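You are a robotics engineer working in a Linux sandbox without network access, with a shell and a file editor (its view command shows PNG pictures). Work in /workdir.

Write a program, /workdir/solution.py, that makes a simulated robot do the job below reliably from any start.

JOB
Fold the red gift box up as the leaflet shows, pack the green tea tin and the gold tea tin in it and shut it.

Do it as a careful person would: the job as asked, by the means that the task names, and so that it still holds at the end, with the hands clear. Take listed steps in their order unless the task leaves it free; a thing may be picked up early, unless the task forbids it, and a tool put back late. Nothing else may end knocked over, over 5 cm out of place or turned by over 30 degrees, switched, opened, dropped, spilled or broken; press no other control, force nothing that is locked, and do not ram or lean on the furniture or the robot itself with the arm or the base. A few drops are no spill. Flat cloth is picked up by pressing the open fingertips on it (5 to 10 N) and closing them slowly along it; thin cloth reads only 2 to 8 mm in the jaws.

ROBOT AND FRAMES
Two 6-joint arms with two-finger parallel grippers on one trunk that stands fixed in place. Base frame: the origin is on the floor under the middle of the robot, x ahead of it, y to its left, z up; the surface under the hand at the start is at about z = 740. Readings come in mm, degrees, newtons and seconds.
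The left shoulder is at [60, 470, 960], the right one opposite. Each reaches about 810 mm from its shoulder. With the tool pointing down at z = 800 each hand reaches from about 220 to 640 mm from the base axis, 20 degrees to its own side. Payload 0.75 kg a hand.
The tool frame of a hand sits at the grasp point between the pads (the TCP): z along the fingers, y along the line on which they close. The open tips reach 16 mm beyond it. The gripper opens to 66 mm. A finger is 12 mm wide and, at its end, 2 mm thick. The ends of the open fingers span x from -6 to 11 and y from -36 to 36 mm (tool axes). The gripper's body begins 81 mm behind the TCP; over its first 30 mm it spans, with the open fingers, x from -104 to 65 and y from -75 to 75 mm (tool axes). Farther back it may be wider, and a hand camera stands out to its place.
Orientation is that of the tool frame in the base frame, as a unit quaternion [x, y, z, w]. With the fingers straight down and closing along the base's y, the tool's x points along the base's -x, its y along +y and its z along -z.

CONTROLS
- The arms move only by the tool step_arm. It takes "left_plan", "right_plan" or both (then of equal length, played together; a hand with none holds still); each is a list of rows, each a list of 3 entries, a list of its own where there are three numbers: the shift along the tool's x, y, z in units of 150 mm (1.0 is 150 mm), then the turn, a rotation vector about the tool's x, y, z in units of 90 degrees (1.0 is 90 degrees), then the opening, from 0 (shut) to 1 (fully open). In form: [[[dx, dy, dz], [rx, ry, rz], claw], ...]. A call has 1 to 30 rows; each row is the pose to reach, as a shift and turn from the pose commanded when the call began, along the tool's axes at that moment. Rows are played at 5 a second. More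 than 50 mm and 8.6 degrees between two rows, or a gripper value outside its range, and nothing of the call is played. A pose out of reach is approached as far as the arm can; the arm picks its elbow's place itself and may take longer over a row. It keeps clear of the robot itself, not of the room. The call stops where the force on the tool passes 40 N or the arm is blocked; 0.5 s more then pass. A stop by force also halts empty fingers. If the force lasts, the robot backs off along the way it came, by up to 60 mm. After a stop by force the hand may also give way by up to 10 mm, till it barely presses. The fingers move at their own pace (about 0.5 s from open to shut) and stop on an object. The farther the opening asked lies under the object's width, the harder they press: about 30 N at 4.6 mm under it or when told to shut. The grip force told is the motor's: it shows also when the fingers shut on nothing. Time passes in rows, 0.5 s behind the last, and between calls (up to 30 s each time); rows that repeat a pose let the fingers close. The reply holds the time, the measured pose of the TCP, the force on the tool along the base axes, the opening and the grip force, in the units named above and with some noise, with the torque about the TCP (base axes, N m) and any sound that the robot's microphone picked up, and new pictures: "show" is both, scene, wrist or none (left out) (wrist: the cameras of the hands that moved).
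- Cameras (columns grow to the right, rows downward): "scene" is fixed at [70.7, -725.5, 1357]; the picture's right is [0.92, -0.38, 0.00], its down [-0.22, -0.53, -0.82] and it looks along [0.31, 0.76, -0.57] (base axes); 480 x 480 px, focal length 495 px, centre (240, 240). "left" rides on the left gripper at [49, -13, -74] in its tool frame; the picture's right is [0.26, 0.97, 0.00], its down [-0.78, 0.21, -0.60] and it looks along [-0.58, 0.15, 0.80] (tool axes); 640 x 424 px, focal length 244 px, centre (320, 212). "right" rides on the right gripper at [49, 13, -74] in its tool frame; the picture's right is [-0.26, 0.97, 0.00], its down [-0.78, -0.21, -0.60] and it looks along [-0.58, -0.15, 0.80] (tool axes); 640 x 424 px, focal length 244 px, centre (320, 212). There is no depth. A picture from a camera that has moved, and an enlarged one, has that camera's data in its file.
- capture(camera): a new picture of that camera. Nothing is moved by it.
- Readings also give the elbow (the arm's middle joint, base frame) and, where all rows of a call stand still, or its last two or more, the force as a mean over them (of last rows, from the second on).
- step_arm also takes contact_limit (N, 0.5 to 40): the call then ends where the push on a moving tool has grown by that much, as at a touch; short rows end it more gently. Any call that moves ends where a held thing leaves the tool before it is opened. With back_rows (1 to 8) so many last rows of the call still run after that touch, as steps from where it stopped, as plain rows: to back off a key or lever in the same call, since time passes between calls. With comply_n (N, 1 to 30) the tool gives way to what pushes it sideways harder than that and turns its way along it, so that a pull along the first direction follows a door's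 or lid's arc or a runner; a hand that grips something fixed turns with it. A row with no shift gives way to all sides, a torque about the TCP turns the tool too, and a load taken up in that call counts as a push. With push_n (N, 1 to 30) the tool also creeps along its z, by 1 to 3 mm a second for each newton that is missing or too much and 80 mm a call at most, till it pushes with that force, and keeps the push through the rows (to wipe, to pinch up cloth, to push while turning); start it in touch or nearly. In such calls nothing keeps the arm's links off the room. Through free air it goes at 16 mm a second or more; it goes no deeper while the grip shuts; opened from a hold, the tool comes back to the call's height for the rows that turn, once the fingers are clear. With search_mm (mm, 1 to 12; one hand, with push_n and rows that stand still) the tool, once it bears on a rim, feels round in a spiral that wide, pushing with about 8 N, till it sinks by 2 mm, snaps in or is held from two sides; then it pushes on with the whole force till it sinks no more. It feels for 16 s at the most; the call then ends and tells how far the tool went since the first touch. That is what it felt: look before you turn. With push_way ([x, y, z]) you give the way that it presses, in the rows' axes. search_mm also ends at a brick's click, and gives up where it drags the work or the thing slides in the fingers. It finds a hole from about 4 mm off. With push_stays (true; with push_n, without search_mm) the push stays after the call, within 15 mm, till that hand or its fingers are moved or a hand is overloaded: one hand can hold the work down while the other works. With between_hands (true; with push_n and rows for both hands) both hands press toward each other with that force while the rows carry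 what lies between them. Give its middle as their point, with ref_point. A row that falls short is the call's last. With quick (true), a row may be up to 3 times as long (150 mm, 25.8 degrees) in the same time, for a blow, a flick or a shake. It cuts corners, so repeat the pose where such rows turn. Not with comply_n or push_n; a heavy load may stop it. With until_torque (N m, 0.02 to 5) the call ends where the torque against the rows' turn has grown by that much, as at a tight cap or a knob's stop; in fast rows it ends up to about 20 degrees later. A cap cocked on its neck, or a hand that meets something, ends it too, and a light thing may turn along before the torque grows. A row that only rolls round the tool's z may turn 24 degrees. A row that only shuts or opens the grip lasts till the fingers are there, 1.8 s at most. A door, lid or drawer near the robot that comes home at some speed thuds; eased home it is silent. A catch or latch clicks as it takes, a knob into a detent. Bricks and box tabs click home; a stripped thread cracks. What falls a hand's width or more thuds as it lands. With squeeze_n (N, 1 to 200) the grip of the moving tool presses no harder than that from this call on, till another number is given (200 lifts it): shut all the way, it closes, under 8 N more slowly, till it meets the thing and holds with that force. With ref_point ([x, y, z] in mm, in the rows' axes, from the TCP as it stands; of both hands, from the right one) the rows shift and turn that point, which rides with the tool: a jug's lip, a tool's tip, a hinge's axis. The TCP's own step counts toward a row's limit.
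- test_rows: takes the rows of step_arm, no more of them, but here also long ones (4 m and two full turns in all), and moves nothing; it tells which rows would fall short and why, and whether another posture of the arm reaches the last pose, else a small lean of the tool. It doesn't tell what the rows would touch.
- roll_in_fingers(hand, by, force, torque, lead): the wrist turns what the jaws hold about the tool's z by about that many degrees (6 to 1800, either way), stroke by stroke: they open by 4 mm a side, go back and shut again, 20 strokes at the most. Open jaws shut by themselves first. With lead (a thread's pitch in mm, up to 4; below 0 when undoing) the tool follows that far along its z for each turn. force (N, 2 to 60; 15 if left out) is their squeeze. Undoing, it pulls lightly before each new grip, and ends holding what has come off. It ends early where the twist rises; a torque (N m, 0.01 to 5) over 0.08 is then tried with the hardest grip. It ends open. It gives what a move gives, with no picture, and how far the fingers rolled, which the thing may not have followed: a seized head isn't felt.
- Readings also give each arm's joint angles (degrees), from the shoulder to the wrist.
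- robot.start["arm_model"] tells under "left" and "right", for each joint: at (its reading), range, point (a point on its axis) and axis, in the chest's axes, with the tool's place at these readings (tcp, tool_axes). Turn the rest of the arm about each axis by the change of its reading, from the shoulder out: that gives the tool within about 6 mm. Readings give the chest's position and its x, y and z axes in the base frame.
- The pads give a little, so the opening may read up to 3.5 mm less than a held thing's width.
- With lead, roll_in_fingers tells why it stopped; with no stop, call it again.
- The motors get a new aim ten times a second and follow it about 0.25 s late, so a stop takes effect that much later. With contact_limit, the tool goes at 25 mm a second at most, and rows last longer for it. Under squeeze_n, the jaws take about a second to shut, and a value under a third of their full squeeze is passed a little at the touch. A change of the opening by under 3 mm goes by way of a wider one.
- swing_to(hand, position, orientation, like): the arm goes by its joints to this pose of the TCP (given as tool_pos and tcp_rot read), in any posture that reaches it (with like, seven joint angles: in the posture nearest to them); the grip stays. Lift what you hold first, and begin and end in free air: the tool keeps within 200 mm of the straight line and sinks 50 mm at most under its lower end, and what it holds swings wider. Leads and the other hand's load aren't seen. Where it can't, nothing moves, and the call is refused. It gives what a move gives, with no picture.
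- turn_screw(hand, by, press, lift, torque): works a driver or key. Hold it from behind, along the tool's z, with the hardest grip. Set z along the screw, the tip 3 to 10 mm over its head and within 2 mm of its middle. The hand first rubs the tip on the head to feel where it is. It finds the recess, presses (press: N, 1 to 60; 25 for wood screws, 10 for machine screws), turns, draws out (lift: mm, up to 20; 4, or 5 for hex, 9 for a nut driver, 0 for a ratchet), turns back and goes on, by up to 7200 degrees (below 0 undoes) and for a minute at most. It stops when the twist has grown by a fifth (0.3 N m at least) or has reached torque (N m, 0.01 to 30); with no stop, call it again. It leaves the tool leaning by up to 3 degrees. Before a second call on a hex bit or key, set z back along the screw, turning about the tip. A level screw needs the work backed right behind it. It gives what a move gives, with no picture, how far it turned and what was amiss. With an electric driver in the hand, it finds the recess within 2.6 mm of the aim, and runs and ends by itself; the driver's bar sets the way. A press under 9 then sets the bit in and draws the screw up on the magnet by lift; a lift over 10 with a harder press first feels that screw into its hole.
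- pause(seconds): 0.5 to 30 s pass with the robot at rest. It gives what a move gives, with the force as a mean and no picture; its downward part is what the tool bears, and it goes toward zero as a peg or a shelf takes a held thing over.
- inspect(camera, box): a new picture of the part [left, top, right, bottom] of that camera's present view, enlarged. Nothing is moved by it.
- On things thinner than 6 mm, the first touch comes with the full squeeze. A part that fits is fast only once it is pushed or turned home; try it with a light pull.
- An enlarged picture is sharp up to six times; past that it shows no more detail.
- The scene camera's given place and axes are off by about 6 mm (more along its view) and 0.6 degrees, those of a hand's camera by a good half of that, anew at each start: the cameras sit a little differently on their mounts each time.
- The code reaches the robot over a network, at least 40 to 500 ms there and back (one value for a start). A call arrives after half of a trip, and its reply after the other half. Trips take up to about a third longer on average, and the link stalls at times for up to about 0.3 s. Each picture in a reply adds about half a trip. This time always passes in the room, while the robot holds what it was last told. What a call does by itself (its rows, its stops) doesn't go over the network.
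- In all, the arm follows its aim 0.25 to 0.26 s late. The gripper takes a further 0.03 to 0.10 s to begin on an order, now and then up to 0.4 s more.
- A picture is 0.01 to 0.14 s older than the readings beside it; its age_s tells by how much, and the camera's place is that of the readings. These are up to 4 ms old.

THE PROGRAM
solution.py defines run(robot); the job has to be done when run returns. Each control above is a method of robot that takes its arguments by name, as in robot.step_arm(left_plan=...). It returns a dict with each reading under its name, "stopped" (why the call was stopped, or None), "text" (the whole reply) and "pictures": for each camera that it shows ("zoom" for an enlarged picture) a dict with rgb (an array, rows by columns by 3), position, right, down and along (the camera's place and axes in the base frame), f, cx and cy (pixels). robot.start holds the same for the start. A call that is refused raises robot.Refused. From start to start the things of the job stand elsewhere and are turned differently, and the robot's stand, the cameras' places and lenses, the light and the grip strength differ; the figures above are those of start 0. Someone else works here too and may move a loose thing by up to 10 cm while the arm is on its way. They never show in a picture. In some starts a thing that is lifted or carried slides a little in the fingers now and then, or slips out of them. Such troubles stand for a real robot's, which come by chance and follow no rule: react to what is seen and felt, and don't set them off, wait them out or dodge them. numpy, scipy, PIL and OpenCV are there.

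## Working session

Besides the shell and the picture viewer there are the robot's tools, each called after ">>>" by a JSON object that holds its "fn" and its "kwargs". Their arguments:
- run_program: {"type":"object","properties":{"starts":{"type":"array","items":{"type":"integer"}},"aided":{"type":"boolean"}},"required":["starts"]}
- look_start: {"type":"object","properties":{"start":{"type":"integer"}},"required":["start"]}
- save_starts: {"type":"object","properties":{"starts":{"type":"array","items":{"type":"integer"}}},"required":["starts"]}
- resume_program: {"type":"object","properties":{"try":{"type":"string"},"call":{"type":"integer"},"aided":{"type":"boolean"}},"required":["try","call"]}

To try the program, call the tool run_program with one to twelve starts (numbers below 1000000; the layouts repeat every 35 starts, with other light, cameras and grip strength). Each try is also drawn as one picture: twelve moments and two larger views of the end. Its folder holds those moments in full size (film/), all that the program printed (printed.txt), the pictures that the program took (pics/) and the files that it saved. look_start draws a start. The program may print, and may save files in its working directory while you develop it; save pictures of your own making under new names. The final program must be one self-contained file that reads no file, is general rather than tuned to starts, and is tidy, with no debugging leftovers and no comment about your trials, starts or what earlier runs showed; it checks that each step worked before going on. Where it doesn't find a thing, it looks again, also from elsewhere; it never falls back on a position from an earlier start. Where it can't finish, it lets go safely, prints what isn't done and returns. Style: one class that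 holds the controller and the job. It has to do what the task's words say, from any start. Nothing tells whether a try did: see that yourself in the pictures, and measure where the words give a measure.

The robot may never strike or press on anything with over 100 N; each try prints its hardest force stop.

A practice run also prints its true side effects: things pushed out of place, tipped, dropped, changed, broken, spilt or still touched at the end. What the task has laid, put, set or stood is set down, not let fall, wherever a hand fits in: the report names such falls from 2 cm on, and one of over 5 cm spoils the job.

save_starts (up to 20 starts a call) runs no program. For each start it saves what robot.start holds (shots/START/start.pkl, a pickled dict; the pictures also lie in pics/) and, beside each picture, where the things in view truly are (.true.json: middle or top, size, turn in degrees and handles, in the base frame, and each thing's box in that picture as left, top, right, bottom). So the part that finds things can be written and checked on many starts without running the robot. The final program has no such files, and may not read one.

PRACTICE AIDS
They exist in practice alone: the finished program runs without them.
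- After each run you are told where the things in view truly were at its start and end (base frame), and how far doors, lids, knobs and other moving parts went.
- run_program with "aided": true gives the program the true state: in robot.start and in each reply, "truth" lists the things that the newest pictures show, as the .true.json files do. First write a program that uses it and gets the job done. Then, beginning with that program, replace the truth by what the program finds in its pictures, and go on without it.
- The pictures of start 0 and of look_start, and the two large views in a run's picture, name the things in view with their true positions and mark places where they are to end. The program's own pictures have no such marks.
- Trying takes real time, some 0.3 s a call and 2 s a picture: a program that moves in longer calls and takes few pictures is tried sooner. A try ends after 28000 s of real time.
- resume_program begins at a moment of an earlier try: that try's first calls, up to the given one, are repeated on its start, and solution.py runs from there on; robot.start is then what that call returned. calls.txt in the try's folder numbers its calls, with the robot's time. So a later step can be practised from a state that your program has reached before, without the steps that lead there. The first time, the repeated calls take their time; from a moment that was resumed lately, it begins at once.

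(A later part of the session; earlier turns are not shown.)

>>> {"fn": "run_program", "kwargs": {"starts": [1,2,8,15,21,24,34,32,0,7], "aided": true}}

```text
start 1: the program ran to its end; ended at 833 s after 317 calls; force stops 0; side effects: none; picture: runs/062_start1/film.png
truly, at the start (base frame, mm): red gift box middle [364.0, 83.0, 741.0], turned 171.0 degrees; green tea tin middle [426.0, 444.0, 750.0], turned -88.0 degrees; red gift box inside top [364.0, 81.0, 743.0], turned 171.0 degrees; gold tea tin middle [410.0, -269.0, 750.0], turned 138.0 degrees; red gift box lid middle [331.0, -126.0, 741.0], turned to 0.0 degrees (shut 90.0, open 0.0); red gift box back wall middle [347.0, -24.0, 741.0], turned to -0.0 degrees (shut 90.0, open 0.0); red gift box inner wall middle [391.0, 249.0, 741.0], turned to -0.0 degrees (shut 90.0, open 0.0); red gift box wall top middle [386.0, 220.0, 741.0], turned to -0.0 degrees (shut 90.0, open 0.0); red gift box front wall middle [381.0, 190.0, 741.0], turned to -0.0 degrees (shut 90.0, open 0.0); red gift box left lid wing middle [432.0, -145.0, 741.0], turned to 0.0 degrees (shut 90.0, open 0.0); red gift box right lid wing middle [230.0, -113.0, 741.0], turned to 0.0 degrees (shut 90.0, open 0.0); red gift box left back ear middle [459.0, -41.0, 741.0], turned to 0.0 degrees (shut 90.0, open 0.0); red gift box right back ear middle [236.0, -5.0, 741.0], turned to 0.0 degrees (shut 90.0, open 0.0); red gift box left front ear middle [493.0, 172.0, 741.0], turned to -0.0 degrees (shut 90.0, open 0.0); red gift box lid flap middle [316.0, -223.0, 741.0], turned to 0.0 degrees (shut 90.0, open 0.0); red gift box right front ear middle [270.0, 207.0, 741.0], turned to -0.0 degrees (shut 90.0, open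 0.0)
truly, at the end (base frame, mm): red gift box middle [396.0, 0.0, 741.0], turned 179.0 degrees; red gift box wall top middle [398.0, 78.0, 795.0], turned to 82.0 degrees (shut 90.0, open 0.0); red gift box front wall middle [398.0, 81.0, 768.0], turned to 89.5 degrees (shut 90.0, open 0.0); red gift box inner wall middle [397.0, 74.0, 769.0], turned to 97.1 degrees (shut 90.0, open 0.0); red gift box lid flap middle [397.0, 70.0, 766.0], turned to 85.1 degrees (shut 90.0, open 0.0); dotted back panel middle [420.0, -470.0, 812.0], turned 0.0 degrees; red gift box lid middle [396.0, -7.0, 791.0], turned to 94.7 degrees (shut 90.0, open 0.0); red gift box right lid wing middle [317.0, -3.0, 771.0], turned to 97.3 degrees (shut 90.0, open 0.0); red gift box right side middle [309.0, 1.0, 768.0], turned to 89.7 degrees (shut 90.0, open 0.0); red gift box left side middle [482.0, -2.0, 768.0], turned to 91.1 degrees (shut 90.0, open 0.0); red gift box back wall middle [394.0, -83.0, 768.0], turned to 87.8 degrees (shut 90.0, open 0.0); upright middle [555.0, -545.0, 829.0], turned -90.0 degrees; front sign middle [285.0, -575.0, 764.0], turned -90.0 degrees; gift box leaflet middle [699.0, 49.0, 873.0], turned -81.0 degrees; upright middle [555.0, -605.0, 829.0], turned -90.0 degrees
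truly, parts that move: red gift box lid turns from 90 (shut) to 0 (open) degrees: 0 at the start, -0.3 to 94.7 on the way, 94.7 at the end; red gift box back wall turns from 90 (shut) to 0 (open) degrees: -0 at the start, -1.3 to 90.5 on the way, 87.8 at the end; red gift box inner wall turns from 90 (shut) to 0 (open) degrees: -0 at the start, -0 to 100 on the way, 97.1 at the end; red gift box wall top turns from 90 (shut) to 0 (open) degrees: -0 at the start, -0 to 98 on the way, 82 at the end; red gift box front wall turns from 90 (shut) to 0 (open) degrees: -0 at the start, -0.1 to 90.5 on the way, 89.5 at the end; red gift box left lid wing turns from 90 (shut) to 0 (open) degrees: 0 at the start, 0 to 172 on the way, 98.8 at the end; red gift box right lid wing turns from 90 (shut) to 0 (open) degrees: 0 at the start, 0 to 172 on the way, 97.3 at the end; red gift box left back ear turns from 90 (shut) to 0 (open) degrees: 0 at the start, -58.8 to 162 on the way, 89.5 at the end
The box is folded, packed and shut.

start 2: the program ran to its end; ended at 899 s after 310 calls; force stops 0; side effects: none; picture: runs/062_start2/film.png
truly, at the start (base frame, mm): red gift box middle [389.0, 148.0, 741.0], turned 142.0 degrees; green tea tin middle [386.0, 447.0, 750.0], turned 95.0 degrees; red gift box inside top [388.0, 147.0, 743.0], turned 142.0 degrees; gold tea tin middle [395.0, -309.0, 750.0], turned -71.0 degrees; red gift box lid middle [259.0, -18.0, 741.0], turned to -0.0 degrees (shut 90.0, open 0.0); red gift box left lid wing middle [338.0, -84.0, 741.0], turned to 0.0 degrees (shut 90.0, open 0.0); red gift box back wall middle [323.0, 63.0, 741.0], turned to -0.0 degrees (shut 90.0, open 0.0); red gift box left back ear middle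 [412.0, -6.0, 741.0], turned to 0.0 degrees (shut 90.0, open 0.0); red gift box lid flap middle [199.0, -96.0, 741.0], turned to 0.0 degrees (shut 90.0, open 0.0); red gift box right lid wing middle [176.0, 42.0, 741.0], turned to 0.0 degrees (shut 90.0, open 0.0); red gift box inner wall middle [492.0, 280.0, 741.0], turned to -0.0 degrees (shut 90.0, open 0.0); red gift box wall top middle [474.0, 257.0, 741.0], turned to -0.0 degrees (shut 90.0, open 0.0); red gift box right back ear middle [234.0, 133.0, 741.0], turned to 0.0 degrees (shut 90.0, open 0.0); red gift box right front ear middle [366.0, 302.0, 741.0], turned to -0.0 degrees (shut 90.0, open 0.0); red gift box front wall middle [456.0, 233.0, 741.0], turned to -0.0 degrees (shut 90.0, open 0.0); red gift box left side middle [478.0, 78.0, 741.0], turned to -0.0 degrees (shut 90.0, open 0.0)
truly, at the end (base frame, mm): red gift box wall top middle [399.0, 84.0, 795.0], turned to 81.0 degrees (shut 90.0, open 0.0); red gift box front wall middle [399.0, 87.0, 768.0], turned to 89.5 degrees (shut 90.0, open 0.0); red gift box inner wall middle [399.0, 80.0, 769.0], turned to 98.1 degrees (shut 90.0, open 0.0); red gift box lid flap middle [399.0, 76.0, 766.0], turned to 85.1 degrees (shut 90.0, open 0.0); dotted back panel middle [420.0, -470.0, 812.0], turned 0.0 degrees; red gift box lid middle [398.0, -2.0, 791.0], turned to 94.7 degrees (shut 90.0, open 0.0); red gift box right lid wing middle [319.0, 2.0, 771.0], turned to 98.8 degrees (shut 90.0, open 0.0); red gift box right side middle [311.0, 6.0, 768.0], turned to 89.7 degrees (shut 90.0, open 0.0); red gift box left lid wing middle [477.0, 0.0, 771.0], turned to 99.7 degrees (shut 90.0, open 0.0); red gift box left side middle [484.0, 4.0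, 768.0], turned to 90.4 degrees (shut 90.0, open 0.0); red gift box back wall middle [397.0, -77.0, 768.0], turned to 87.8 degrees (shut 90.0, open 0.0); upright middle [555.0, -545.0, 829.0], turned -90.0 degrees; front sign middle [285.0, -575.0, 764.0], turned -90.0 degrees; green ticket middle [365.0, -610.0, 766.0], turned -90.0 degrees; pink ticket middle [445.0, -610.0, 766.0], turned -90.0 degrees; gift box leaflet middle [703.0, 13.0, 873.0], turned -98.0 degrees
truly, parts that move: red gift box lid turns from 90 (shut) to 0 (open) degrees: -0 at the start, -0.2 to 94.7 on the way, 94.7 at the end; red gift box left lid wing turns from 90 (shut) to 0 (open) degrees: 0 at the start, 0 to 172 on the way, 99.7 at the end; red gift box back wall turns from 90 (shut) to 0 (open) degrees: -0 at the start, -0.7 to 90.5 on the way, 87.8 at the end; red gift box left back ear turns from 90 (shut) to 0 (open) degrees: 0 at the start, -58.4 to 161.7 on the way, 89.5 at the end; red gift box lid flap turns from 90 (shut) to 0 (open) degrees: 0 at the start, 0 to 119.1 on the way, 85.1 at the end; red gift box right lid wing turns from 90 (shut) to 0 (open) degrees: 0 at the start, 0 to 172 on the way, 98.8 at the end; red gift box inner wall turns from 90 (shut) to 0 (open) degrees: -0 at the start, -0 to 100.2 on the way, 98.1 at the end; red gift box wall top turns from 90 (shut) to 0 (open) degrees: -0 at the start, -0 to 97.7 on the way, 81 at the end
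The box is folded, packed and shut.

start 8: the program ran to its end; ended at 968 s after 406 calls; force stops 0; side effects: gift box on the floor; gift green tin on the floor; picture: runs/062_start8/film.png
truly, at the start (base frame, mm): red gift box middle [477.0, -16.0, 741.0], turned -161.0 degrees; green tea tin middle [624.0, 340.0, 750.0], turned -129.0 degrees; red gift box inside top [478.0, -18.0, 743.0], turned -161.0 degrees; gold tea tin middle [399.0, -350.0, 750.0], turned -166.0 degrees; red gift box right front ear middle [336.0, 50.0, 741.0], turned to -0.0 degrees (shut 90.0, open 0.0); red gift box inner wall middle [424.0, 143.0, 741.0], turned to -0.0 degrees (shut 90.0, open 0.0); red gift box wall top middle [433.0, 115.0, 741.0], turned to -0.0 degrees (shut 90.0, open 0.0); red gift box front wall middle [442.0, 86.0, 741.0], turned to -0.0 degrees (shut 90.0, open 0.0); red gift box right side middle [370.0, -52.0, 741.0], turned to -0.0 degrees (shut 90.0, open 0.0); red gift box left front ear middle [550.0, 122.0, 741.0], turned to -0.0 degrees (shut 90.0, open 0.0); red gift box right back ear middle [404.0, -154.0, 741.0], turned to 0.0 degrees (shut 90.0, open 0.0); red gift box left side middle [584.0, 20.0, 741.0], turned to -0.0 degrees (shut 90.0, open 0.0); red gift box back wall middle [512.0, -119.0, 741.0], turned to -0.0 degrees (shut 90.0, open 0.0); red gift box right lid wing middle [448.0, -252.0, 741.0], turned to 0.0 degrees (shut 90.0, open 0.0)
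truly, at the end (base frame, mm): red gift box middle [318.0, -58.0, 30.0], turned -134.0 degrees; gold tea tin middle [324.0, -90.0, 34.0], turned -140.0 degrees; dotted back panel middle [520.0, -520.0, 812.0], turned 0.0 degrees
truly, parts that move: red gift box right front ear turns from 90 (shut) to 0 (open) degrees: -0 at the start, -54.4 to 161 on the way, 89.6 at the end; red gift box inner wall turns from 90 (shut) to 0 (open) degrees: -0 at the start, -0 to 101.7 on the way, 100.9 at the end; red gift box wall top turns from 90 (shut) to 0 (open) degrees: -0 at the start, -0 to 92 on the way, 78.2 at the end; red gift box front wall turns from 90 (shut) to 0 (open) degrees: -0 at the start, -0.1 to 90.5 on the way, 89.6 at the end; red gift box right side turns from 90 (shut) to 0 (open) degrees: -0 at the start, -0 to 154.9 on the way, 88.7 at the end; red gift box left front ear turns from 90 (shut) to 0 (open) degrees: -0 at the start, -52.5 to 160.7 on the way, 89.7 at the end; red gift box right back ear turns from 90 (shut) to 0 (open) degrees: 0 at the start, -59 to 160.3 on the way, 90.4 at the end; red gift box left side turns from 90 (shut) to 0 (open) degrees: -0 at the start, -0 to 154.5 on the way, 88.6 at the end
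Could not pack the gold tin at this try: a finger has landed on the gold tin.
Could not pack the green tin at this try: a finger has landed on the green tin.
Could not move the box at this try: the front wall is not in the fingers.
Could not move the box at this try: the front wall is not in the fingers.
Could not move the box at this try: the left arm does not reach.
Could not move the box at this try: the left arm does not reach.
Giving up: could not move the box. Not done: pack the tins, shut the box.

start 15: the program ran to its end; ended at 1410 s after 549 calls; force stops 3, the hardest at 40 N; side effects: gift box right side is still touched; picture: runs/062_start15/film.png
truly, at the start (base frame, mm): red gift box middle [380.0, 175.0, 741.0], turned -179.0 degrees; green tea tin middle [327.0, 466.0, 750.0], turned -126.0 degrees; red gift box inside top [380.0, 173.0, 743.0], turned -179.0 degrees; gold tea tin middle [426.0, -259.0, 750.0], turned 144.0 degrees; red gift box inner wall middle [377.0, 343.0, 741.0], turned to -0.0 degrees (shut 90.0, open 0.0); red gift box wall top middle [378.0, 313.0, 741.0], turned to -0.0 degrees (shut 90.0, open 0.0); red gift box right lid wing middle [280.0, -41.0, 741.0], turned to 0.0 degrees (shut 90.0, open 0.0); red gift box front wall middle [378.0, 283.0, 741.0], turned to -0.0 degrees (shut 90.0, open 0.0); red gift box right back ear middle [268.0, 66.0, 741.0], turned to 0.0 degrees (shut 90.0, open 0.0); red gift box lid middle [383.0, -36.0, 741.0], turned to 0.0 degrees (shut 90.0, open 0.0); red gift box back wall middle [381.0, 67.0, 741.0], turned to -0.0 degrees (shut 90.0, open 0.0); red gift box right front ear middle [265.0, 281.0, 741.0], turned to -0.0 degrees (shut 90.0, open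 0.0); red gift box left front ear middle [491.0, 284.0, 741.0], turned to -0.0 degrees (shut 90.0, open 0.0); red gift box lid flap middle [384.0, -135.0, 741.0], turned to 0.0 degrees (shut 90.0, open 0.0); red gift box right side middle [266.0, 173.0, 741.0], turned to -0.0 degrees (shut 90.0, open 0.0); red gift box left lid wing middle [485.0, -38.0, 741.0], turned to 0.0 degrees (shut 90.0, open 0.0)
truly, at the end (base frame, mm): red gift box middle [262.0, 0.0, 741.0], turned 180.0 degrees; green tea tin middle [514.0, -5.0, 750.0], turned 180.0 degrees; red gift box inside top [262.0, -2.0, 743.0], turned 180.0 degrees; gold tea tin middle [209.0, -3.0, 753.0], turned 178.0 degrees; dotted back panel middle [420.0, -420.0, 812.0], turned 0.0 degrees; red gift box lid flap middle [261.0, -190.0, 924.0], turned to 59.4 degrees (shut 90.0, open 0.0); red gift box left lid wing middle [339.0, -147.0, 852.0], turned to 99.6 degrees (shut 90.0, open 0.0); red gift box wall top middle [262.0, 79.0, 795.0], turned to 81.5 degrees (shut 90.0, open 0.0); red gift box lid middle [261.0, -163.0, 839.0], turned to 23.1 degrees (shut 90.0, open 0.0); red gift box front wall middle [262.0, 82.0, 768.0], turned to 89.5 degrees (shut 90.0, open 0.0); red gift box inner wall middle [262.0, 75.0, 769.0], turned to 97.7 degrees (shut 90.0, open 0.0); red gift box left side middle [347.0, 0.0, 768.0], turned to 91.4 degrees (shut 90.0, open 0.0); orange ticket middle [365.0, -490.0, 766.0], turned -90.0 degrees; purple ticket middle [445.0, -490.0, 766.0], turned -90.0 degrees; upright middle [555.0, -495.0, 829.0], turned -90.0 degrees; red gift box right lid wing middle [182.0, -147.0, 852.0], turned to 99.0 degrees (shut 90.0, open 0.0)
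truly, parts that move: red gift box inner wall turns from 90 (shut) to 0 (open) degrees: -0 at the start, -0 to 100 on the way, 97.7 at the end; red gift box wall top turns from 90 (shut) to 0 (open) degrees: -0 at the start, -0 to 97.3 on the way, 81.5 at the end; red gift box right lid wing turns from 90 (shut) to 0 (open) degrees: 0 at the start, 0 to 172 on the way, 99 at the end; red gift box front wall turns from 90 (shut) to 0 (open) degrees: -0 at the start, -0 to 90.5 on the way, 89.5 at the end; red gift box right back ear turns from 90 (shut) to 0 (open) degrees: 0 at the start, -59.3 to 162 on the way, 91.5 at the end; red gift box lid turns from 90 (shut) to 0 (open) degrees: 0 at the start, -0.2 to 53.4 on the way, 23.1 at the end; red gift box back wall turns from 90 (shut) to 0 (open) degrees: -0 at the start, -0.1 to 83.5 on the way, 36.6 at the end; red gift box right front ear turns from 90 (shut) to 0 (open) degrees: -0 at the start, -55.2 to 161.8 on the way, 89.6 at the end
Could not pack the gold tin at this try: the gold tin does not keep its place.
Could not pack the gold tin at this try: the gold tin cannot be found.
Could not pack the green tin at this try: a move was stopped.
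Could not pack the green tin at this try: a move was stopped.
Could not pack the green tin at this try: a move was stopped.
Giving up: could not pack the green tin. Not done: pack the tins, shut the box.

start 21: the program ran to its end; ended at 1044 s after 449 calls; force stops 0; side effects: none; picture: runs/062_start21/film.png
truly, at the start (base frame, mm): red gift box middle [412.0, 149.0, 741.0], turned 141.0 degrees; green tea tin middle [434.0, 421.0, 750.0], turned 11.0 degrees; red gift box inside top [411.0, 148.0, 743.0], turned 141.0 degrees; gold tea tin middle [395.0, -281.0, 750.0], turned 150.0 degrees; red gift box right front ear middle [392.0, 304.0, 741.0], turned to -0.0 degrees (shut 90.0, open 0.0); red gift box lid middle [280.0, -15.0, 741.0], turned to -0.0 degrees (shut 90.0, open 0.0); red gift box lid flap middle [218.0, -92.0, 741.0], turned to 0.0 degrees (shut 90.0, open 0.0); red gift box left lid wing middle [358.0, -82.0, 741.0], turned to 0.0 degrees (shut 90.0, open 0.0); red gift box right side middle [324.0, 220.0, 741.0], turned to 0.0 degrees (shut 90.0, open 0.0); red gift box wall top middle [499.0, 257.0, 741.0], turned to -0.0 degrees (shut 90.0, open 0.0); red gift box inner wall middle [517.0, 280.0, 741.0], turned to -0.0 degrees (shut 90.0, open 0.0); red gift box front wall middle [480.0, 234.0, 741.0], turned to -0.0 degrees (shut 90.0, open 0.0); red gift box back wall middle [345.0, 65.0, 741.0], turned to -0.0 degrees (shut 90.0, open 0.0); red gift box right lid wing middle [198.0, 46.0, 741.0], turned to 0.0 degrees (shut 90.0, open 0.0); red gift box left back ear middle [433.0, -5.0, 741.0], turned to 0.0 degrees (shut 90.0, open 0.0); red gift box right back ear middle [257.0, 136.0, 741.0],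 turned to 0.0 degrees (shut 90.0, open 0.0)
truly, at the end (base frame, mm): red gift box middle [345.0, -2.0, 741.0], turned 180.0 degrees; green tea tin middle [388.0, -12.0, 753.0], turned 2.0 degrees; red gift box inside top [345.0, -3.0, 743.0], turned 180.0 degrees; gold tea tin middle [318.0, -21.0, 753.0], turned 176.0 degrees; red gift box lid flap middle [344.0, -193.0, 924.0], turned to 59.3 degrees (shut 90.0, open 0.0); red gift box wall top middle [346.0, 77.0, 795.0], turned to 80.0 degrees (shut 90.0, open 0.0); red gift box left lid wing middle [423.0, -150.0, 852.0], turned to 99.0 degrees (shut 90.0, open 0.0); red gift box lid middle [344.0, -165.0, 839.0], turned to 22.7 degrees (shut 90.0, open 0.0); red gift box front wall middle [346.0, 80.0, 768.0], turned to 89.6 degrees (shut 90.0, open 0.0); red gift box inner wall middle [346.0, 73.0, 770.0], turned to 99.2 degrees (shut 90.0, open 0.0); dotted back panel middle [470.0, -470.0, 812.0], turned 0.0 degrees; red gift box right lid wing middle [265.0, -149.0, 852.0], turned to 98.6 degrees (shut 90.0, open 0.0); red gift box left side middle [431.0, -2.0, 768.0], turned to 90.9 degrees (shut 90.0, open 0.0); red gift box back wall middle [344.0, -105.0, 757.0], turned to 36.6 degrees (shut 90.0, open 0.0); red gift box right side middle [258.0, -1.0, 768.0], turned to 88.7 degrees (shut 90.0, open 0.0); red gift box left back ear middle [401.0, -80.0, 768.0], turned to 91.3 degrees (shut 90.0, open 0.0)
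truly, parts that move: red gift box right front ear turns from 90 (shut) to 0 (open) degrees: -0 at the start, -54.3 to 164.3 on the way, 89.6 at the end; red gift box lid turns from 90 (shut) to 0 (open) degrees: -0 at the start, -0.2 to 51.3 on the way, 22.7 at the end; red gift box lid flap turns from 90 (shut) to 0 (open) degrees: 0 at the start, 0 to 119.4 on the way, 59.3 at the end; red gift box left lid wing turns from 90 (shut) to 0 (open) degrees: 0 at the start, 0 to 172 on the way, 99 at the end; red gift box right side turns from 90 (shut) to 0 (open) degrees: 0 at the start, 0 to 154.7 on the way, 88.7 at the end; red gift box wall top turns from 90 (shut) to 0 (open) degrees: -0 at the start, -0 to 97.5 on the way, 80 at the end; red gift box inner wall turns from 90 (shut) to 0 (open) degrees: -0 at the start, -0 to 100.7 on the way, 99.2 at the end; red gift box front wall turns from 90 (shut) to 0 (open) degrees: -0 at the start, -0 to 90.5 on the way, 89.6 at the end
Could not pack the gold tin at this try: the gold tin cannot be found.
Could not pack the gold tin at this try: the gold tin has landed on something.
Could not pack the gold tin at this try: the gold tin has landed on something.
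Giving up: could not pack the gold tin. Not done: pack the tins, shut the box.

start 24: the program ran to its end; ended at 40 s after 25 calls; force stops 0; side effects: none; picture: runs/062_start24/film.png
truly, at the start (base frame, mm): red gift box middle [512.0, 201.0, 741.0], turned 178.0 degrees; green tea tin middle [434.0, 468.0, 750.0], turned 15.0 degrees; gold tea tin middle [358.0, -303.0, 750.0], turned 85.0 degrees; red gift box right front ear middle [402.0, 312.0, 741.0], turned to -0.0 degrees (shut 90.0, open 0.0); red gift box right side middle [398.0, 204.0, 741.0], turned to -0.0 degrees (shut 90.0, open 0.0); red gift box right lid wing middle [402.0, -10.0, 741.0], turned to 0.0 degrees (shut 90.0, open 0.0); red gift box right back ear middle [395.0, 97.0, 741.0], turned to 0.0 degrees (shut 90.0, open 0.0); red gift box wall top middle [516.0, 339.0, 741.0], turned to -0.0 degrees (shut 90.0, open 0.0); red gift box front wall middle [515.0, 309.0, 741.0], turned to -0.0 degrees (shut 90.0, open 0.0); red gift box inner wall middle [517.0, 368.0, 741.0], turned to -0.0 degrees (shut 90.0, open 0.0); red gift box lid middle [505.0, -10.0, 741.0], turned to 0.0 degrees (shut 90.0, open 0.0); red gift box lid flap middle [502.0, -109.0, 741.0], turned to 0.0 degrees (shut 90.0, open 0.0); red gift box back wall middle [508.0, 93.0, 741.0], turned to -0.0 degrees (shut 90.0, open 0.0); red gift box left front ear middle [628.0, 305.0, 741.0], turned to -0.0 degrees (shut 90.0, open 0.0); red gift box left side middle [625.0, 197.0, 741.0], turned to -0.0 degrees (shut 90.0, open 0.0); red gift box left lid wing middle [607.0, -17.0, 741.0], turned to 0.0 degrees (shut 90.0, open 0.0)
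truly, at the end (base frame, mm): red gift box middle [512.0, 201.0, 741.0], turned 178.0 degrees; green tea tin middle [434.0, 468.0, 750.0], turned 15.0 degrees; red gift box inside top [511.0, 199.0, 743.0], turned 178.0 degrees; gold tea tin middle [358.0, -303.0, 750.0], turned 85.0 degrees; red gift box right side middle [398.0, 204.0, 741.0], turned to -0.0 degrees (shut 90.0, open 0.0); red gift box lid flap middle [502.0, -109.0, 741.0], turned to 0.0 degrees (shut 90.0, open 0.0); red gift box right back ear middle [395.0, 97.0, 741.0], turned to 0.0 degrees (shut 90.0, open 0.0); red gift box back wall middle [508.0, 93.0, 741.0], turned to -0.0 degrees (shut 90.0, open 0.0); red gift box right front ear middle [402.0, 312.0, 741.0], turned to -0.0 degrees (shut 90.0, open 0.0); red gift box front wall middle [515.0, 309.0, 741.0], turned to -0.0 degrees (shut 90.0, open 0.0); red gift box right lid wing middle [402.0, -10.0, 741.0], turned to 0.0 degrees (shut 90.0, open 0.0); red gift box lid middle [505.0, -10.0, 741.0], turned to 0.0 degrees (shut 90.0, open 0.0); red gift box left side middle [625.0, 197.0, 741.0], turned to -0.0 degrees (shut 90.0, open 0.0); red gift box wall top middle [516.0, 339.0, 741.0], turned to -0.0 degrees (shut 90.0, open 0.0); dotted back panel middle [470.0, -420.0, 812.0], turned 0.0 degrees; red gift box left back ear middle [621.0, 90.0, 741.0], turned to 0.0 degrees (shut 90.0, open 0.0)
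truly, parts that move: red gift box right front ear turns from 90 (shut) to 0 (open) degrees: -0 at the start, -0 to -0 on the way, -0 at the end; red gift box right side turns from 90 (shut) to 0 (open) degrees: -0 at the start, -0 to -0 on the way, -0 at the end; red gift box right lid wing turns from 90 (shut) to 0 (open) degrees: 0 at the start, 0 to 0 on the way, 0 at the end; red gift box right back ear turns from 90 (shut) to 0 (open) degrees: 0 at the start, 0 to 0 on the way, 0 at the end; red gift box wall top turns from 90 (shut) to 0 (open) degrees: -0 at the start, -0 to -0 on the way, -0 at the end; red gift box front wall turns from 90 (shut) to 0 (open) degrees: -0 at the start, -0 to -0 on the way, -0 at the end; red gift box inner wall turns from 90 (shut) to 0 (open) degrees: -0 at the start, -0 to -0 on the way, -0 at the end; red gift box lid turns from 90 (shut) to 0 (open) degrees: 0 at the start, 0 to 0 on the way, 0 at the end
Giving up: the gold tin cannot be found. Not done: find the blank and the tins, lay the blank out, fold the tray, fold the lid, pack the tins, shut the box.

start 34: the program ran to its end; ended at 832 s after 312 calls; force stops 0; side effects: none; picture: runs/062_start34/film.png
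truly, at the start (base frame, mm): red gift box middle [410.0, 104.0, 741.0], turned 179.0 degrees; green tea tin middle [371.0, 437.0, 750.0], turned 113.0 degrees; red gift box inside top [410.0, 102.0, 743.0], turned 179.0 degrees; gold tea tin middle [421.0, -312.0, 750.0], turned 40.0 degrees; red gift box inner wall middle [413.0, 271.0, 741.0], turned to -0.0 degrees (shut 90.0, open 0.0); red gift box wall top middle [413.0, 242.0, 741.0], turned to -0.0 degrees (shut 90.0, open 0.0); red gift box front wall middle [412.0, 212.0, 741.0], turned to -0.0 degrees (shut 90.0, open 0.0); red gift box right front ear middle [299.0, 214.0, 741.0], turned to -0.0 degrees (shut 90.0, open 0.0); red gift box left front ear middle [525.0, 209.0, 741.0], turned to -0.0 degrees (shut 90.0, open 0.0); red gift box right side middle [297.0, 106.0, 741.0], turned to -0.0 degrees (shut 90.0, open 0.0); red gift box right lid wing middle [303.0, -109.0, 741.0], turned to 0.0 degrees (shut 90.0, open 0.0); red gift box lid middle [405.0, -107.0, 741.0], turned to 0.0 degrees (shut 90.0, open 0.0); red gift box right back ear middle [295.0, -1.0, 741.0], turned to 0.0 degrees (shut 90.0, open 0.0); red gift box back wall middle [408.0, -4.0, 741.0], turned to -0.0 degrees (shut 90.0, open 0.0); red gift box lid flap middle [403.0, -206.0, 741.0], turned to 0.0 degrees (shut 90.0, open 0.0); red gift box left side middle [523.0, 102.0, 741.0], turned to -0.0 degrees (shut 90.0, open 0.0)
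truly, at the end (base frame, mm): red gift box middle [398.0, -1.0, 741.0], turned 180.0 degrees; red gift box wall top middle [398.0, 78.0, 795.0], turned to 81.7 degrees (shut 90.0, open 0.0); red gift box front wall middle [398.0, 81.0, 768.0], turned to 89.5 degrees (shut 90.0, open 0.0); red gift box inner wall middle [398.0, 74.0, 769.0], turned to 97.5 degrees (shut 90.0, open 0.0); red gift box lid flap middle [398.0, 70.0, 766.0], turned to 85.1 degrees (shut 90.0, open 0.0); dotted back panel middle [420.0, -470.0, 812.0], turned 0.0 degrees; red gift box lid middle [398.0, -8.0, 791.0], turned to 94.7 degrees (shut 90.0, open 0.0); red gift box right lid wing middle [319.0, -5.0, 771.0], turned to 98.1 degrees (shut 90.0, open 0.0); red gift box right side middle [311.0, 0.0, 768.0], turned to 89.7 degrees (shut 90.0, open 0.0); red gift box left side middle [484.0, -1.0, 768.0], turned to 90.6 degrees (shut 90.0, open 0.0); red gift box back wall middle [397.0, -83.0, 768.0], turned to 87.8 degrees (shut 90.0, open 0.0); gift box leaflet middle [671.0, 147.0, 873.0], turned -87.0 degrees; front sign middle [285.0, -575.0, 764.0], turned -90.0 degrees; upright middle [555.0, -605.0, 829.0], turned -90.0 degrees
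truly, parts that move: red gift box inner wall turns from 90 (shut) to 0 (open) degrees: -0 at the start, -0 to 99.9 on the way, 97.5 at the end; red gift box wall top turns from 90 (shut) to 0 (open) degrees: -0 at the start, -0 to 97.6 on the way, 81.7 at the end; red gift box front wall turns from 90 (shut) to 0 (open) degrees: -0 at the start, -0 to 90.5 on the way, 89.5 at the end; red gift box right front ear turns from 90 (shut) to 0 (open) degrees: -0 at the start, -56.1 to 160.3 on the way, 89.6 at the end; red gift box left front ear turns from 90 (shut) to 0 (open) degrees: -0 at the start, -52.4 to 160.9 on the way, 89.6 at the end; red gift box right side turns from 90 (shut) to 0 (open) degrees: -0 at the start, -0 to 155 on the way, 89.7 at the end; red gift box right lid wing turns from 90 (shut) to 0 (open) degrees: 0 at the start, 0 to 172 on the way, 98.1 at the end; red gift box lid turns from 90 (shut) to 0 (open) degrees: 0 at the start, -0.2 to 94.7 on the way, 94.7 at the end
The box is folded, packed and shut.

start 32: the program ran to its end; ended at 1009 s after 348 calls; force stops 0; side effects: none; picture: runs/062_start32/film.png
truly, at the start (base frame, mm): red gift box middle [318.0, -75.0, 741.0], turned 143.0 degrees; green tea tin middle [326.0, 264.0, 750.0], turned 48.0 degrees; red gift box inside top [317.0, -77.0, 743.0], turned 143.0 degrees; gold tea tin middle [324.0, -498.0, 750.0], turned 46.0 degrees; red gift box left back ear middle [345.0, -229.0, 741.0], turned to 0.0 degrees (shut 90.0, open 0.0); red gift box left lid wing middle [272.0, -309.0, 741.0], turned to 0.0 degrees (shut 90.0, open 0.0); red gift box left side middle [409.0, -143.0, 741.0], turned to -0.0 degrees (shut 90.0, open 0.0);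 red gift box right front ear middle [291.0, 78.0, 741.0], turned to -0.0 degrees (shut 90.0, open 0.0); red gift box front wall middle [382.0, 12.0, 741.0], turned to -0.0 degrees (shut 90.0, open 0.0); red gift box wall top middle [400.0, 36.0, 741.0], turned to -0.0 degrees (shut 90.0, open 0.0); red gift box inner wall middle [417.0, 59.0, 741.0], turned to -0.0 degrees (shut 90.0, open 0.0); red gift box back wall middle [253.0, -162.0, 741.0], turned to -0.0 degrees (shut 90.0, open 0.0); red gift box lid middle [192.0, -245.0, 741.0], turned to -0.0 degrees (shut 90.0, open 0.0); red gift box right side middle [227.0, -8.0, 741.0], turned to -0.0 degrees (shut 90.0, open 0.0); red gift box left front ear middle [473.0, -56.0, 741.0], turned to -0.0 degrees (shut 90.0, open 0.0); gift box leaflet middle [613.0, 9.0, 873.0], turned -88.0 degrees
truly, at the end (base frame, mm): red gift box middle [393.0, 1.0, 741.0], turned -180.0 degrees; red gift box wall top middle [393.0, 80.0, 795.0], turned to 82.1 degrees (shut 90.0, open 0.0); red gift box front wall middle [393.0, 83.0, 768.0], turned to 89.5 degrees (shut 90.0, open 0.0); red gift box inner wall middle [393.0, 76.0, 769.0], turned to 97.1 degrees (shut 90.0, open 0.0); red gift box lid flap middle [393.0, 71.0, 766.0], turned to 85.1 degrees (shut 90.0, open 0.0); red gift box lid middle [393.0, -6.0, 791.0], turned to 94.7 degrees (shut 90.0, open 0.0); red gift box left lid wing middle [472.0, -3.0, 771.0], turned to 100.1 degrees (shut 90.0, open 0.0); red gift box left side middle [479.0, 1.0, 768.0], turned to 91.0 degrees (shut 90.0, open 0.0); red gift box right lid wing middle [315.0, -3.0, 771.0], turned to 98.9 degrees (shut 90.0, open 0.0); red gift box right side middle [307.0, 1.0, 768.0],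 turned to 89.7 degrees (shut 90.0, open 0.0); red gift box back wall middle [394.0, -81.0, 768.0], turned to 87.8 degrees (shut 90.0, open 0.0); red gift box right back ear middle [336.0, -77.0, 768.0], turned to 89.5 degrees (shut 90.0, open 0.0); gift box leaflet middle [644.0, 2.0, 873.0], turned -92.0 degrees; dotted back panel middle [370.0, -620.0, 812.0], turned 0.0 degrees
truly, parts that move: red gift box left back ear turns from 90 (shut) to 0 (open) degrees: 0 at the start, -57.4 to 161.2 on the way, 89.5 at the end; red gift box left lid wing turns from 90 (shut) to 0 (open) degrees: 0 at the start, 0 to 172 on the way, 100.1 at the end; red gift box left side turns from 90 (shut) to 0 (open) degrees: -0 at the start, -0 to 154.4 on the way, 91 at the end; red gift box right front ear turns from 90 (shut) to 0 (open) degrees: -0 at the start, -56 to 160.4 on the way, 89.6 at the end; red gift box front wall turns from 90 (shut) to 0 (open) degrees: -0 at the start, -0.1 to 90.5 on the way, 89.5 at the end; red gift box wall top turns from 90 (shut) to 0 (open) degrees: -0 at the start, -0 to 97 on the way, 82.1 at the end; red gift box inner wall turns from 90 (shut) to 0 (open) degrees: -0 at the start, -0 to 99.8 on the way, 97.1 at the end; red gift box back wall turns from 90 (shut) to 0 (open) degrees: -0 at the start, -0.8 to 90.5 on the way, 87.8 at the end
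The box is folded, packed and shut.

start 0: the program ran to its end; ended at 1395 s after 541 calls; force stops 0; side effects: none; picture: runs/062_start0/film.png
truly, at the start (base frame, mm): red gift box middle [465.0, 137.0, 741.0], turned 146.0 degrees; green tea tin middle [336.0, 382.0, 750.0], turned -30.0 degrees; red gift box inside top [464.0, 136.0, 743.0], turned 146.0 degrees; gold tea tin middle [461.0, -327.0, 750.0], turned 148.0 degrees; red gift box right front ear middle [432.0, 289.0, 741.0], turned to -0.0 degrees (shut 90.0, open 0.0); red gift box wall top middle [542.0, 251.0, 741.0], turned to -0.0 degrees (shut 90.0, open 0.0); red gift box inner wall middle [559.0, 276.0, 741.0], turned to -0.0 degrees (shut 90.0, open 0.0); red gift box front wall middle [525.0, 227.0, 741.0], turned to -0.0 degrees (shut 90.0, open 0.0); red gift box lid middle [346.0, -38.0, 741.0], turned to 0.0 degrees (shut 90.0, open 0.0); red gift box lid flap middle [291.0, -119.0, 741.0], turned to 0.0 degrees (shut 90.0, open 0.0); red gift box right side middle [371.0, 200.0, 741.0], turned to -0.0 degrees (shut 90.0, open 0.0); red gift box left lid wing middle [429.0, -98.0, 741.0], turned to 0.0 degrees (shut 90.0, open 0.0); red gift box right lid wing middle [259.0, 17.0, 741.0], turned to 0.0 degrees (shut 90.0, open 0.0); red gift box back wall middle [404.0, 47.0, 741.0], turned to -0.0 degrees (shut 90.0, open 0.0); red gift box left back ear middle [498.0, -15.0, 741.0], turned to 0.0 degrees (shut 90.0, open 0.0); red gift box left front ear middle [619.0, 163.0, 741.0], turned to -0.0 degrees (shut 90.0, open 0.0)
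truly, at the end (base frame, mm): red gift box middle [400.0, 19.0, 741.0], turned -177.0 degrees; gold tea tin middle [348.0, 3.0, 753.0], turned -177.0 degrees; red gift box wall top middle [396.0, 98.0, 795.0], turned to 85.0 degrees (shut 90.0, open 0.0); red gift box front wall middle [396.0, 101.0, 768.0], turned to 89.5 degrees (shut 90.0, open 0.0); red gift box lid flap middle [396.0, 89.0, 773.0], turned to 87.7 degrees (shut 90.0, open 0.0); red gift box inner wall middle [396.0, 94.0, 769.0], turned to 94.2 degrees (shut 90.0, open 0.0); red gift box lid middle [401.0, 12.0, 795.0], turned to 92.0 degrees (shut 90.0, open 0.0); dotted back panel middle [470.0, -470.0, 812.0], turned 0.0 degrees; red gift box right lid wing middle [334.0, 12.0, 781.0], turned to 136.8 degrees (shut 90.0, open 0.0); red gift box left lid wing middle [479.0, 20.0, 775.0], turned to 99.5 degrees (shut 90.0, open 0.0); red gift box left side middle [487.0, 24.0, 768.0], turned to 89.4 degrees (shut 90.0, open 0.0); red gift box right side middle [314.0, 14.0, 768.0], turned to 89.4 degrees (shut 90.0, open 0.0); red gift box back wall middle [405.0, -63.0, 768.0], turned to 87.7 degrees (shut 90.0, open 0.0); red gift box right back ear middle [348.0, -62.0, 768.0], turned to 89.5 degrees (shut 90.0, open 0.0); gift box leaflet middle [735.0, 4.0, 873.0], turned -95.0 degrees
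truly, parts that move: red gift box right front ear turns from 90 (shut) to 0 (open) degrees: -0 at the start, -52.9 to 159.5 on the way, 89.6 at the end; red gift box wall top turns from 90 (shut) to 0 (open) degrees: -0 at the start, -0 to 97.7 on the way, 85 at the end; red gift box inner wall turns from 90 (shut) to 0 (open) degrees: -0 at the start, -0 to 99.9 on the way, 94.2 at the end; red gift box front wall turns from 90 (shut) to 0 (open) degrees: -0 at the start, -0 to 90.5 on the way, 89.5 at the end; red gift box lid turns from 90 (shut) to 0 (open) degrees: 0 at the start, -0.2 to 92 on the way, 92 at the end; red gift box lid flap turns from 90 (shut) to 0 (open) degrees: 0 at the start, 0 to 120.9 on the way, 87.7 at the end; red gift box right side turns from 90 (shut) to 0 (open) degrees: -0 at the start, -0 to 154.5 on the way, 89.4 at the end; red gift box left lid wing turns from 90 (shut) to 0 (open) degrees: 0 at the start, 0 to 172 on the way, 99.5 at the end
Could not pack the gold tin at this try: the gold tin does not keep its place.
Could not pack the gold tin at this try: a finger has landed on the gold tin.
Could not pack the gold tin at this try: a finger has landed on the gold tin.
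Could not pack the green tin at this try: a finger has landed on the green tin.
The box is folded, packed and shut.

start 7: the program ran to its end; ended at 910 s after 314 calls; force stops 0; side effects: none; picture: runs/062_start7/film.png
truly, at the start (base frame, mm): red gift box middle [382.0, 0.0, 741.0], turned -5.0 degrees; green tea tin middle [356.0, 403.0, 750.0], turned 21.0 degrees; red gift box inside top [382.0, 2.0, 743.0], turned -5.0 degrees; gold tea tin middle [442.0, -328.0, 750.0], turned -161.0 degrees; red gift box left back ear middle [278.0, 117.0, 741.0], turned to 0.0 degrees (shut 90.0, open 0.0); red gift box back wall middle [391.0, 108.0, 741.0], turned to -0.0 degrees (shut 90.0, open 0.0); red gift box left lid wing middle [298.0, 223.0, 741.0], turned to 0.0 degrees (shut 90.0, open 0.0); red gift box lid middle [400.0, 211.0, 741.0], turned to 0.0 degrees (shut 90.0, open 0.0); red gift box left side middle [269.0, 10.0, 741.0], turned to -0.0 degrees (shut 90.0, open 0.0); red gift box right back ear middle [503.0, 98.0, 741.0], turned to 0.0 degrees (shut 90.0, open 0.0); red gift box left front ear middle [260.0, -97.0, 741.0], turned to -0.0 degrees (shut 90.0, open 0.0); red gift box right lid wing middle [502.0, 205.0, 741.0], turned to 0.0 degrees (shut 90.0, open 0.0); red gift box lid flap middle [408.0, 309.0, 741.0], turned to 0.0 degrees (shut 90.0, open 0.0); red gift box right side middle [494.0, -9.0, 741.0], turned to -0.0 degrees (shut 90.0, open 0.0); red gift box front wall middle [372.0, -108.0, 741.0], turned to -0.0 degrees (shut 90.0, open 0.0); red gift box wall top middle [370.0, -137.0, 741.0], turned to -0.0 degrees (shut 90.0, open 0.0)
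truly, at the end (base frame, mm): red gift box middle [400.0, -1.0, 741.0], turned 1.0 degrees; red gift box wall top middle [402.0, -80.0, 795.0], turned to 81.2 degrees (shut 90.0, open 0.0); red gift box front wall middle [402.0, -83.0, 768.0], turned to 89.5 degrees (shut 90.0, open 0.0); red gift box inner wall middle [401.0, -76.0, 769.0], turned to 97.9 degrees (shut 90.0, open 0.0); red gift box lid flap middle [401.0, -71.0, 766.0], turned to 85.1 degrees (shut 90.0, open 0.0); red gift box lid middle [400.0, 6.0, 791.0], turned to 94.7 degrees (shut 90.0, open 0.0); red gift box left lid wing middle [321.0, 2.0, 771.0], turned to 99.2 degrees (shut 90.0, open 0.0); red gift box left side middle [314.0, -3.0, 768.0], turned to 90.6 degrees (shut 90.0, open 0.0); red gift box right lid wing middle [479.0, 5.0, 771.0], turned to 99.4 degrees (shut 90.0, open 0.0); red gift box right side middle [487.0, 1.0, 768.0], turned to 89.7 degrees (shut 90.0, open 0.0); red gift box back wall middle [399.0, 82.0, 768.0], turned to 87.8 degrees (shut 90.0, open 0.0); red gift box left back ear middle [342.0, 76.0, 768.0], turned to 89.5 degrees (shut 90.0, open 0.0); dotted back panel middle [470.0, -470.0, 812.0], turned 0.0 degrees; gift box leaflet middle [696.0, -29.0, 873.0], turned -99.0 degrees
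truly, parts that move: red gift box left back ear turns from 90 (shut) to 0 (open) degrees: 0 at the start, -59.2 to 163.5 on the way, 89.5 at the end; red gift box back wall turns from 90 (shut) to 0 (open) degrees: -0 at the start, -0.2 to 90.6 on the way, 87.8 at the end; red gift box left lid wing turns from 90 (shut) to 0 (open) degrees: 0 at the start, 0 to 172 on the way, 99.2 at the end; red gift box lid turns from 90 (shut) to 0 (open) degrees: 0 at the start, -0.2 to 94.7 on the way, 94.7 at the end; red gift box left side turns from 90 (shut) to 0 (open) degrees: -0 at the start, -0 to 154.9 on the way, 90.6 at the end; red gift box right back ear turns from 90 (shut) to 0 (open) degrees: 0 at the start, -57.4 to 162.6 on the way, 89.5 at the end; red gift box left front ear turns from 90 (shut) to 0 (open) degrees: -0 at the start, -55 to 161.4 on the way, 89.6 at the end; red gift box right lid wing turns from 90 (shut) to 0 (open) degrees: 0 at the start, 0 to 172 on the way, 99.4 at the end
The box is folded, packed and shut.
```

```bash
cd /workdir; cp -r src old/src_062; for s in 8 21; do echo == $s; sed -n '/SNAP pack the green tin #0/,$p' runs/062_start$s/out.txt | grep -v "^\[[0-9]*\]    [TE] " | cut -c1-150 | head -48; done
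```

```text
== 8
[234] SNAP pack the green tin #0 t=623
[236]    TIN green [624.0, 340.0, 750.0] -129.0 0 err [6.  4.5 1. ] 
[241]    TIN green [603.0, 339.0, 750.0] -129.0 0 err [6.5 4.  1. ] 
[243]    TIN green [603.0, 339.0, 750.0] -129.0 0 err [5.5 3.  1.2] 
[245]    TIN green [603.0, 339.0, 750.0] -129.0 0 err [5.5 3.  1.8] 
[250]    TIN green [574.0, 338.0, 750.0] -129.0 0 err [7.  3.5 0.5] 
[252]    TIN green [574.0, 338.0, 750.0] -129.0 0 err [6.5 3.  1.5] 
[254]    TIN green [574.0, 338.0, 750.0] -129.0 0 err [7.  2.5 1.5] 
[259]    TIN green [551.0, 336.0, 750.0] -129.0 0 err [4.5 3.2 0.8] 
[261]    TIN green [551.0, 336.0, 750.0] -129.0 0 err [5. 2. 0.] 
[263]    TIN green [551.0, 336.0, 750.0] -129.0 0 err [6. 2. 1.] 
[276]    TIN green [434.0, -1.0, 753.0] 179.0 0 err [ 7.  -1.5  1.5] 
[281] SNAP move the box #0 t=719
[289] SNAP pack the gold tin #0 t=734
[291]    TIN gold [407.0, -387.0, 750.0] 90.0 0 err [13.2  2.8  1. ] TIN MISS
[293]    TIN gold [407.0, -387.0, 750.0] 90.0 0 err [11.5  2.8  1.2] TIN MISS
[307]    TIN green [433.0, -4.0, 753.0] 180.0 0 err [ 7.  -1.2  0.5] 
[307]    TIN gold [363.0, -7.0, 753.0] 179.0 0 err [-3.   2.2 -8.2] TIN MISS
[312] SNAP pack the gold tin #1 t=790
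[314]    TIN gold [363.0, -7.0, 753.0] 179.0 0 err [8. 0. 0.] 
[319]    TIN gold [348.0, -8.0, 753.0] -179.0 0 err [7.5 0.  0.8] 
[321]    TIN gold [348.0, -8.0, 753.0] -179.0 0 err [7.5 0.2 0.5] 
[323]    TIN gold [348.0, -8.0, 753.0] -179.0 0 err [7.  1.  0.5] 
[328]    TIN gold [325.0, -10.0, 753.0] -179.0 0 err [ 9.  -0.5  0. ] 
[330]    TIN gold [325.0, -10.0, 753.0] -179.0 0 err [ 8.5 -0.5  0. ] 
[332]    TIN gold [325.0, -10.0, 753.0] -179.0 0 err [ 8.5 -0.2  0. ] 
[337]    TIN gold [305.0, -11.0, 753.0] 179.0 0 err [ 9.8 -0.8  0. ] 
[339]    TIN gold [305.0, -11.0, 753.0] 179.0 0 err [ 7.  -2.  -0.8] 
[341]    TIN gold [304.0, -11.0, 753.0] 179.0 1 err [ 8.  -2.   0.5] 
[343] PRINT Could not pack the gold tin at this try: a finger has landed on the gold tin.
[349] SNAP move the box #0 t=860
[357] SNAP pack the green tin #0 t=876
[359]    TIN green [411.0, -10.0, 753.0] -180.0 0 err [7.  1.8 1.2] 
[361]    TIN green [411.0, -10.0, 753.0] -180.0 0 err [9.  0.  4.2] 
[367]    TIN green [315.0, 32.0, 753.0] -153.0 0 err [9.  3.  0.8] 
[369]    TIN green [315.0, 32.0, 753.0] -153.0 0 err [ 9.  -4.   0.2] 
[371]    TIN green [315.0, 32.0, 753.0] -153.0 0 err [7. 1. 0.] 
[373]    TIN green [315.0, 32.0, 753.0] -153.0 0 err [10.  -4.5  1. ] 
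[375]   FORCE left 32 go pick_tin
[375] PRINT Could not pack the green tin at this try: a finger has landed on the green tin.
[377]   > heard: thud, thud, thud
[381] SNAP move the box #0 t=924
[383] PRINT Could not move the box at this try: the front wall is not in the fingers.
[388] SNAP move the box #1 t=938
[390] PRINT Could not move the box at this try: the front wall is not in the fingers.
[395] SNAP move the box #2 t=952
[395] PRINT Could not move the box at this try: the left arm does not reach.
[400] SNAP move the box #2 t=959
== 21
[237] SNAP pack the green tin #0 t=622
[240]    TIN green [434.0, 421.0, 750.0] 11.0 0 err [-1.5  0.5 -0.8] 
[242]    TIN green [434.0, 421.0, 750.0] 11.0 0 err [-2.   9.   0.8] 
[255]    TIN green [440.0, -9.0, 753.0] 0.0 0 err [ 4.2 -5.   0. ] 
[260] SNAP move the box #0 t=675
[268] SNAP pack the gold tin #0 t=690
[270]    TIN gold [394.0, -341.0, 750.0] 90.0 0 err [ 3.  0. -1.] 
[272]    TIN gold [394.0, -341.0, 750.0] 90.0 0 err [-4.   0.8  0. ] 
[286]    TIN green [440.0, -9.0, 753.0] 2.0 0 err [ 2.2 -5.5  2.8] 
[286]    TIN gold [368.0, 1.0, 753.0] -180.0 0 err [-13.8  -1.5  -7.8] TIN MISS
[291] SNAP pack the gold tin #1 t=746
[293]    TIN gold [368.0, 1.0, 753.0] -180.0 0 err [ 3.5 -3.   0. ] 
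[298]    TIN gold [348.0, -2.0, 753.0] -179.0 0 err [ 2.8 -3.5 -0.2] 
[300]    TIN gold [348.0, -2.0, 753.0] -179.0 0 err [ 2.5 -3.2  0.2] 
[302]    TIN gold [348.0, -2.0, 753.0] -179.0 0 err [ 2.2 -3.2  0.5] 
[307]    TIN gold [330.0, -4.0, 753.0] -180.0 0 err [ 3.2 -3.8  0.5] 
[309]    TIN gold [330.0, -4.0, 753.0] -180.0 0 err [ 2.8 -3.5  0.2] 
[311]    TIN gold [330.0, -4.0, 753.0] -180.0 0 err [ 2.5 -3.   0.2] 
[316]    TIN gold [313.0, -7.0, 753.0] 180.0 0 err [ 4.5 -3.5  0.2] 
[318]    TIN gold [313.0, -7.0, 753.0] 180.0 0 err [ -2.2 -44.2 -58.5] TIN MISS
[320]    TIN gold [313.0, -7.0, 753.0] 180.0 0 err [-2.  -5.  -0.2] 
[322]    TIN gold [313.0, -7.0, 753.0] 180.0 0 err [ -2. -49. -56.] TIN MISS
[324]    TIN gold [313.0, -7.0, 753.0] 180.0 0 err [-1.  -7.   0.2] 
[326]    TIN gold [313.0, -7.0, 753.0] 180.0 0 err None TIN MISS
[328]    TIN gold [313.0, -7.0, 753.0] 180.0 0 err None TIN MISS
[331]    TIN gold [313.0, -7.0, 753.0] 180.0 0 err None TIN MISS
[334]    TIN gold [313.0, -7.0, 753.0] 180.0 0 err None TIN MISS
[337]    TIN gold [313.0, -7.0, 753.0] 180.0 0 err None TIN MISS
[340]    TIN gold [313.0, -7.0, 753.0] 180.0 0 err None TIN MISS
[343]    TIN gold [313.0, -7.0, 753.0] 180.0 0 err None TIN MISS
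[343] PRINT Could not pack the gold tin at this try: the gold tin cannot be found.
[348] SNAP move the box #0 t=840
[356] SNAP pack the gold tin #2 t=857
[358]    TIN gold [357.0, -8.0, 753.0] 179.0 0 err [15.5 -3.   0.5] TIN MISS
[360]    TIN gold [357.0, -8.0, 753.0] 179.0 0 err [ 2.  -2.2  1.2] 
[365]    TIN gold [353.0, -9.0, 753.0] 179.0 0 err [ 8. -3. -6.] TIN MISS
[367]    TIN gold [353.0, -9.0, 753.0] 179.0 0 err [ 3. -3.  0.] 
[372]    TIN gold [339.0, -12.0, 753.0] -179.0 0 err [ 2.5 -3.5  1. ] 
[374]    TIN gold [339.0, -12.0, 753.0] -179.0 0 err [ 1.5 -2.5  0.5] 
[376]    TIN gold [339.0, -12.0, 753.0] -179.0 0 err [ 2.  -3.   0.5] 
[381]    TIN gold [318.0, -14.0, 753.0] 179.0 0 err [ 4.2 -4.2  0.5] 
[383]    TIN gold [318.0, -14.0, 753.0] 179.0 0 err [ 0.8 -5.  -1. ] 
[385]    TIN gold [318.0, -14.0, 753.0] 179.0 0 err [ 1.2 -3.2  0.2] 
[392] PRINT Could not pack the gold tin at this try: the gold tin has landed on something.
[398] SNAP move the box #0 t=940
[406] SNAP pack the gold tin #2 t=958
[408]    TIN gold [369.0, -19.0, 753.0] 177.0 0 err [ 3.  -3.   0.5] 
[410]    TIN gold [369.0, -19.0, 753.0] 177.0 0 err [ 2.2 -2.8  0.2] 
```

```bash
cd /workdir; grep -c FORCE runs/062*/out.txt; grep -h FORCE runs/062*/out.txt | awk '{print $3,$5,$6}' | sort | uniq -c; grep -h FORCE runs/062*/out.txt | awk '{print $4}' | sort -n | tail -8 | xargs; grep -E "#[1-3]|PRY|VISION" runs/062*/out.txt | grep -v pack | cut -c1-120
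```

```text
runs/062_start0/out.txt:3
runs/062_start1/out.txt:3
runs/062_start15/out.txt:3
runs/062_start2/out.txt:1
runs/062_start21/out.txt:0
runs/062_start24/out.txt:0
runs/062_start32/out.txt:0
runs/062_start34/out.txt:0
runs/062_start7/out.txt:0
runs/062_start8/out.txt:1
      1 left carry_tray <lambda>
      3 left draw_tin pick_tin
      1 left go carry_tray
      1 left go pick_tin
      1 left move_over carry_tray
      1 left move_over hover
      1 left work pry
      1 left work swing
      1 right work swing
32 32 32 33 34 34 36 39
runs/062_start0/out.txt:[439]    VISION MISS ['box']
runs/062_start0/out.txt:[515] SNAP shut the lid #1 t=1306
runs/062_start0/out.txt:[541]    VISION MISS ['wing+']
runs/062_start15/out.txt:[457] SNAP move the box #1 t=1180
runs/062_start2/out.txt:[255]    VISION MISS ['box']
runs/062_start2/out.txt:[286]    VISION MISS ['box']
runs/062_start8/out.txt:[388] SNAP move the box #1 t=938
runs/062_start8/out.txt:[395] SNAP move the box #2 t=952
runs/062_start8/out.txt:[400] SNAP move the box #2 t=959
```

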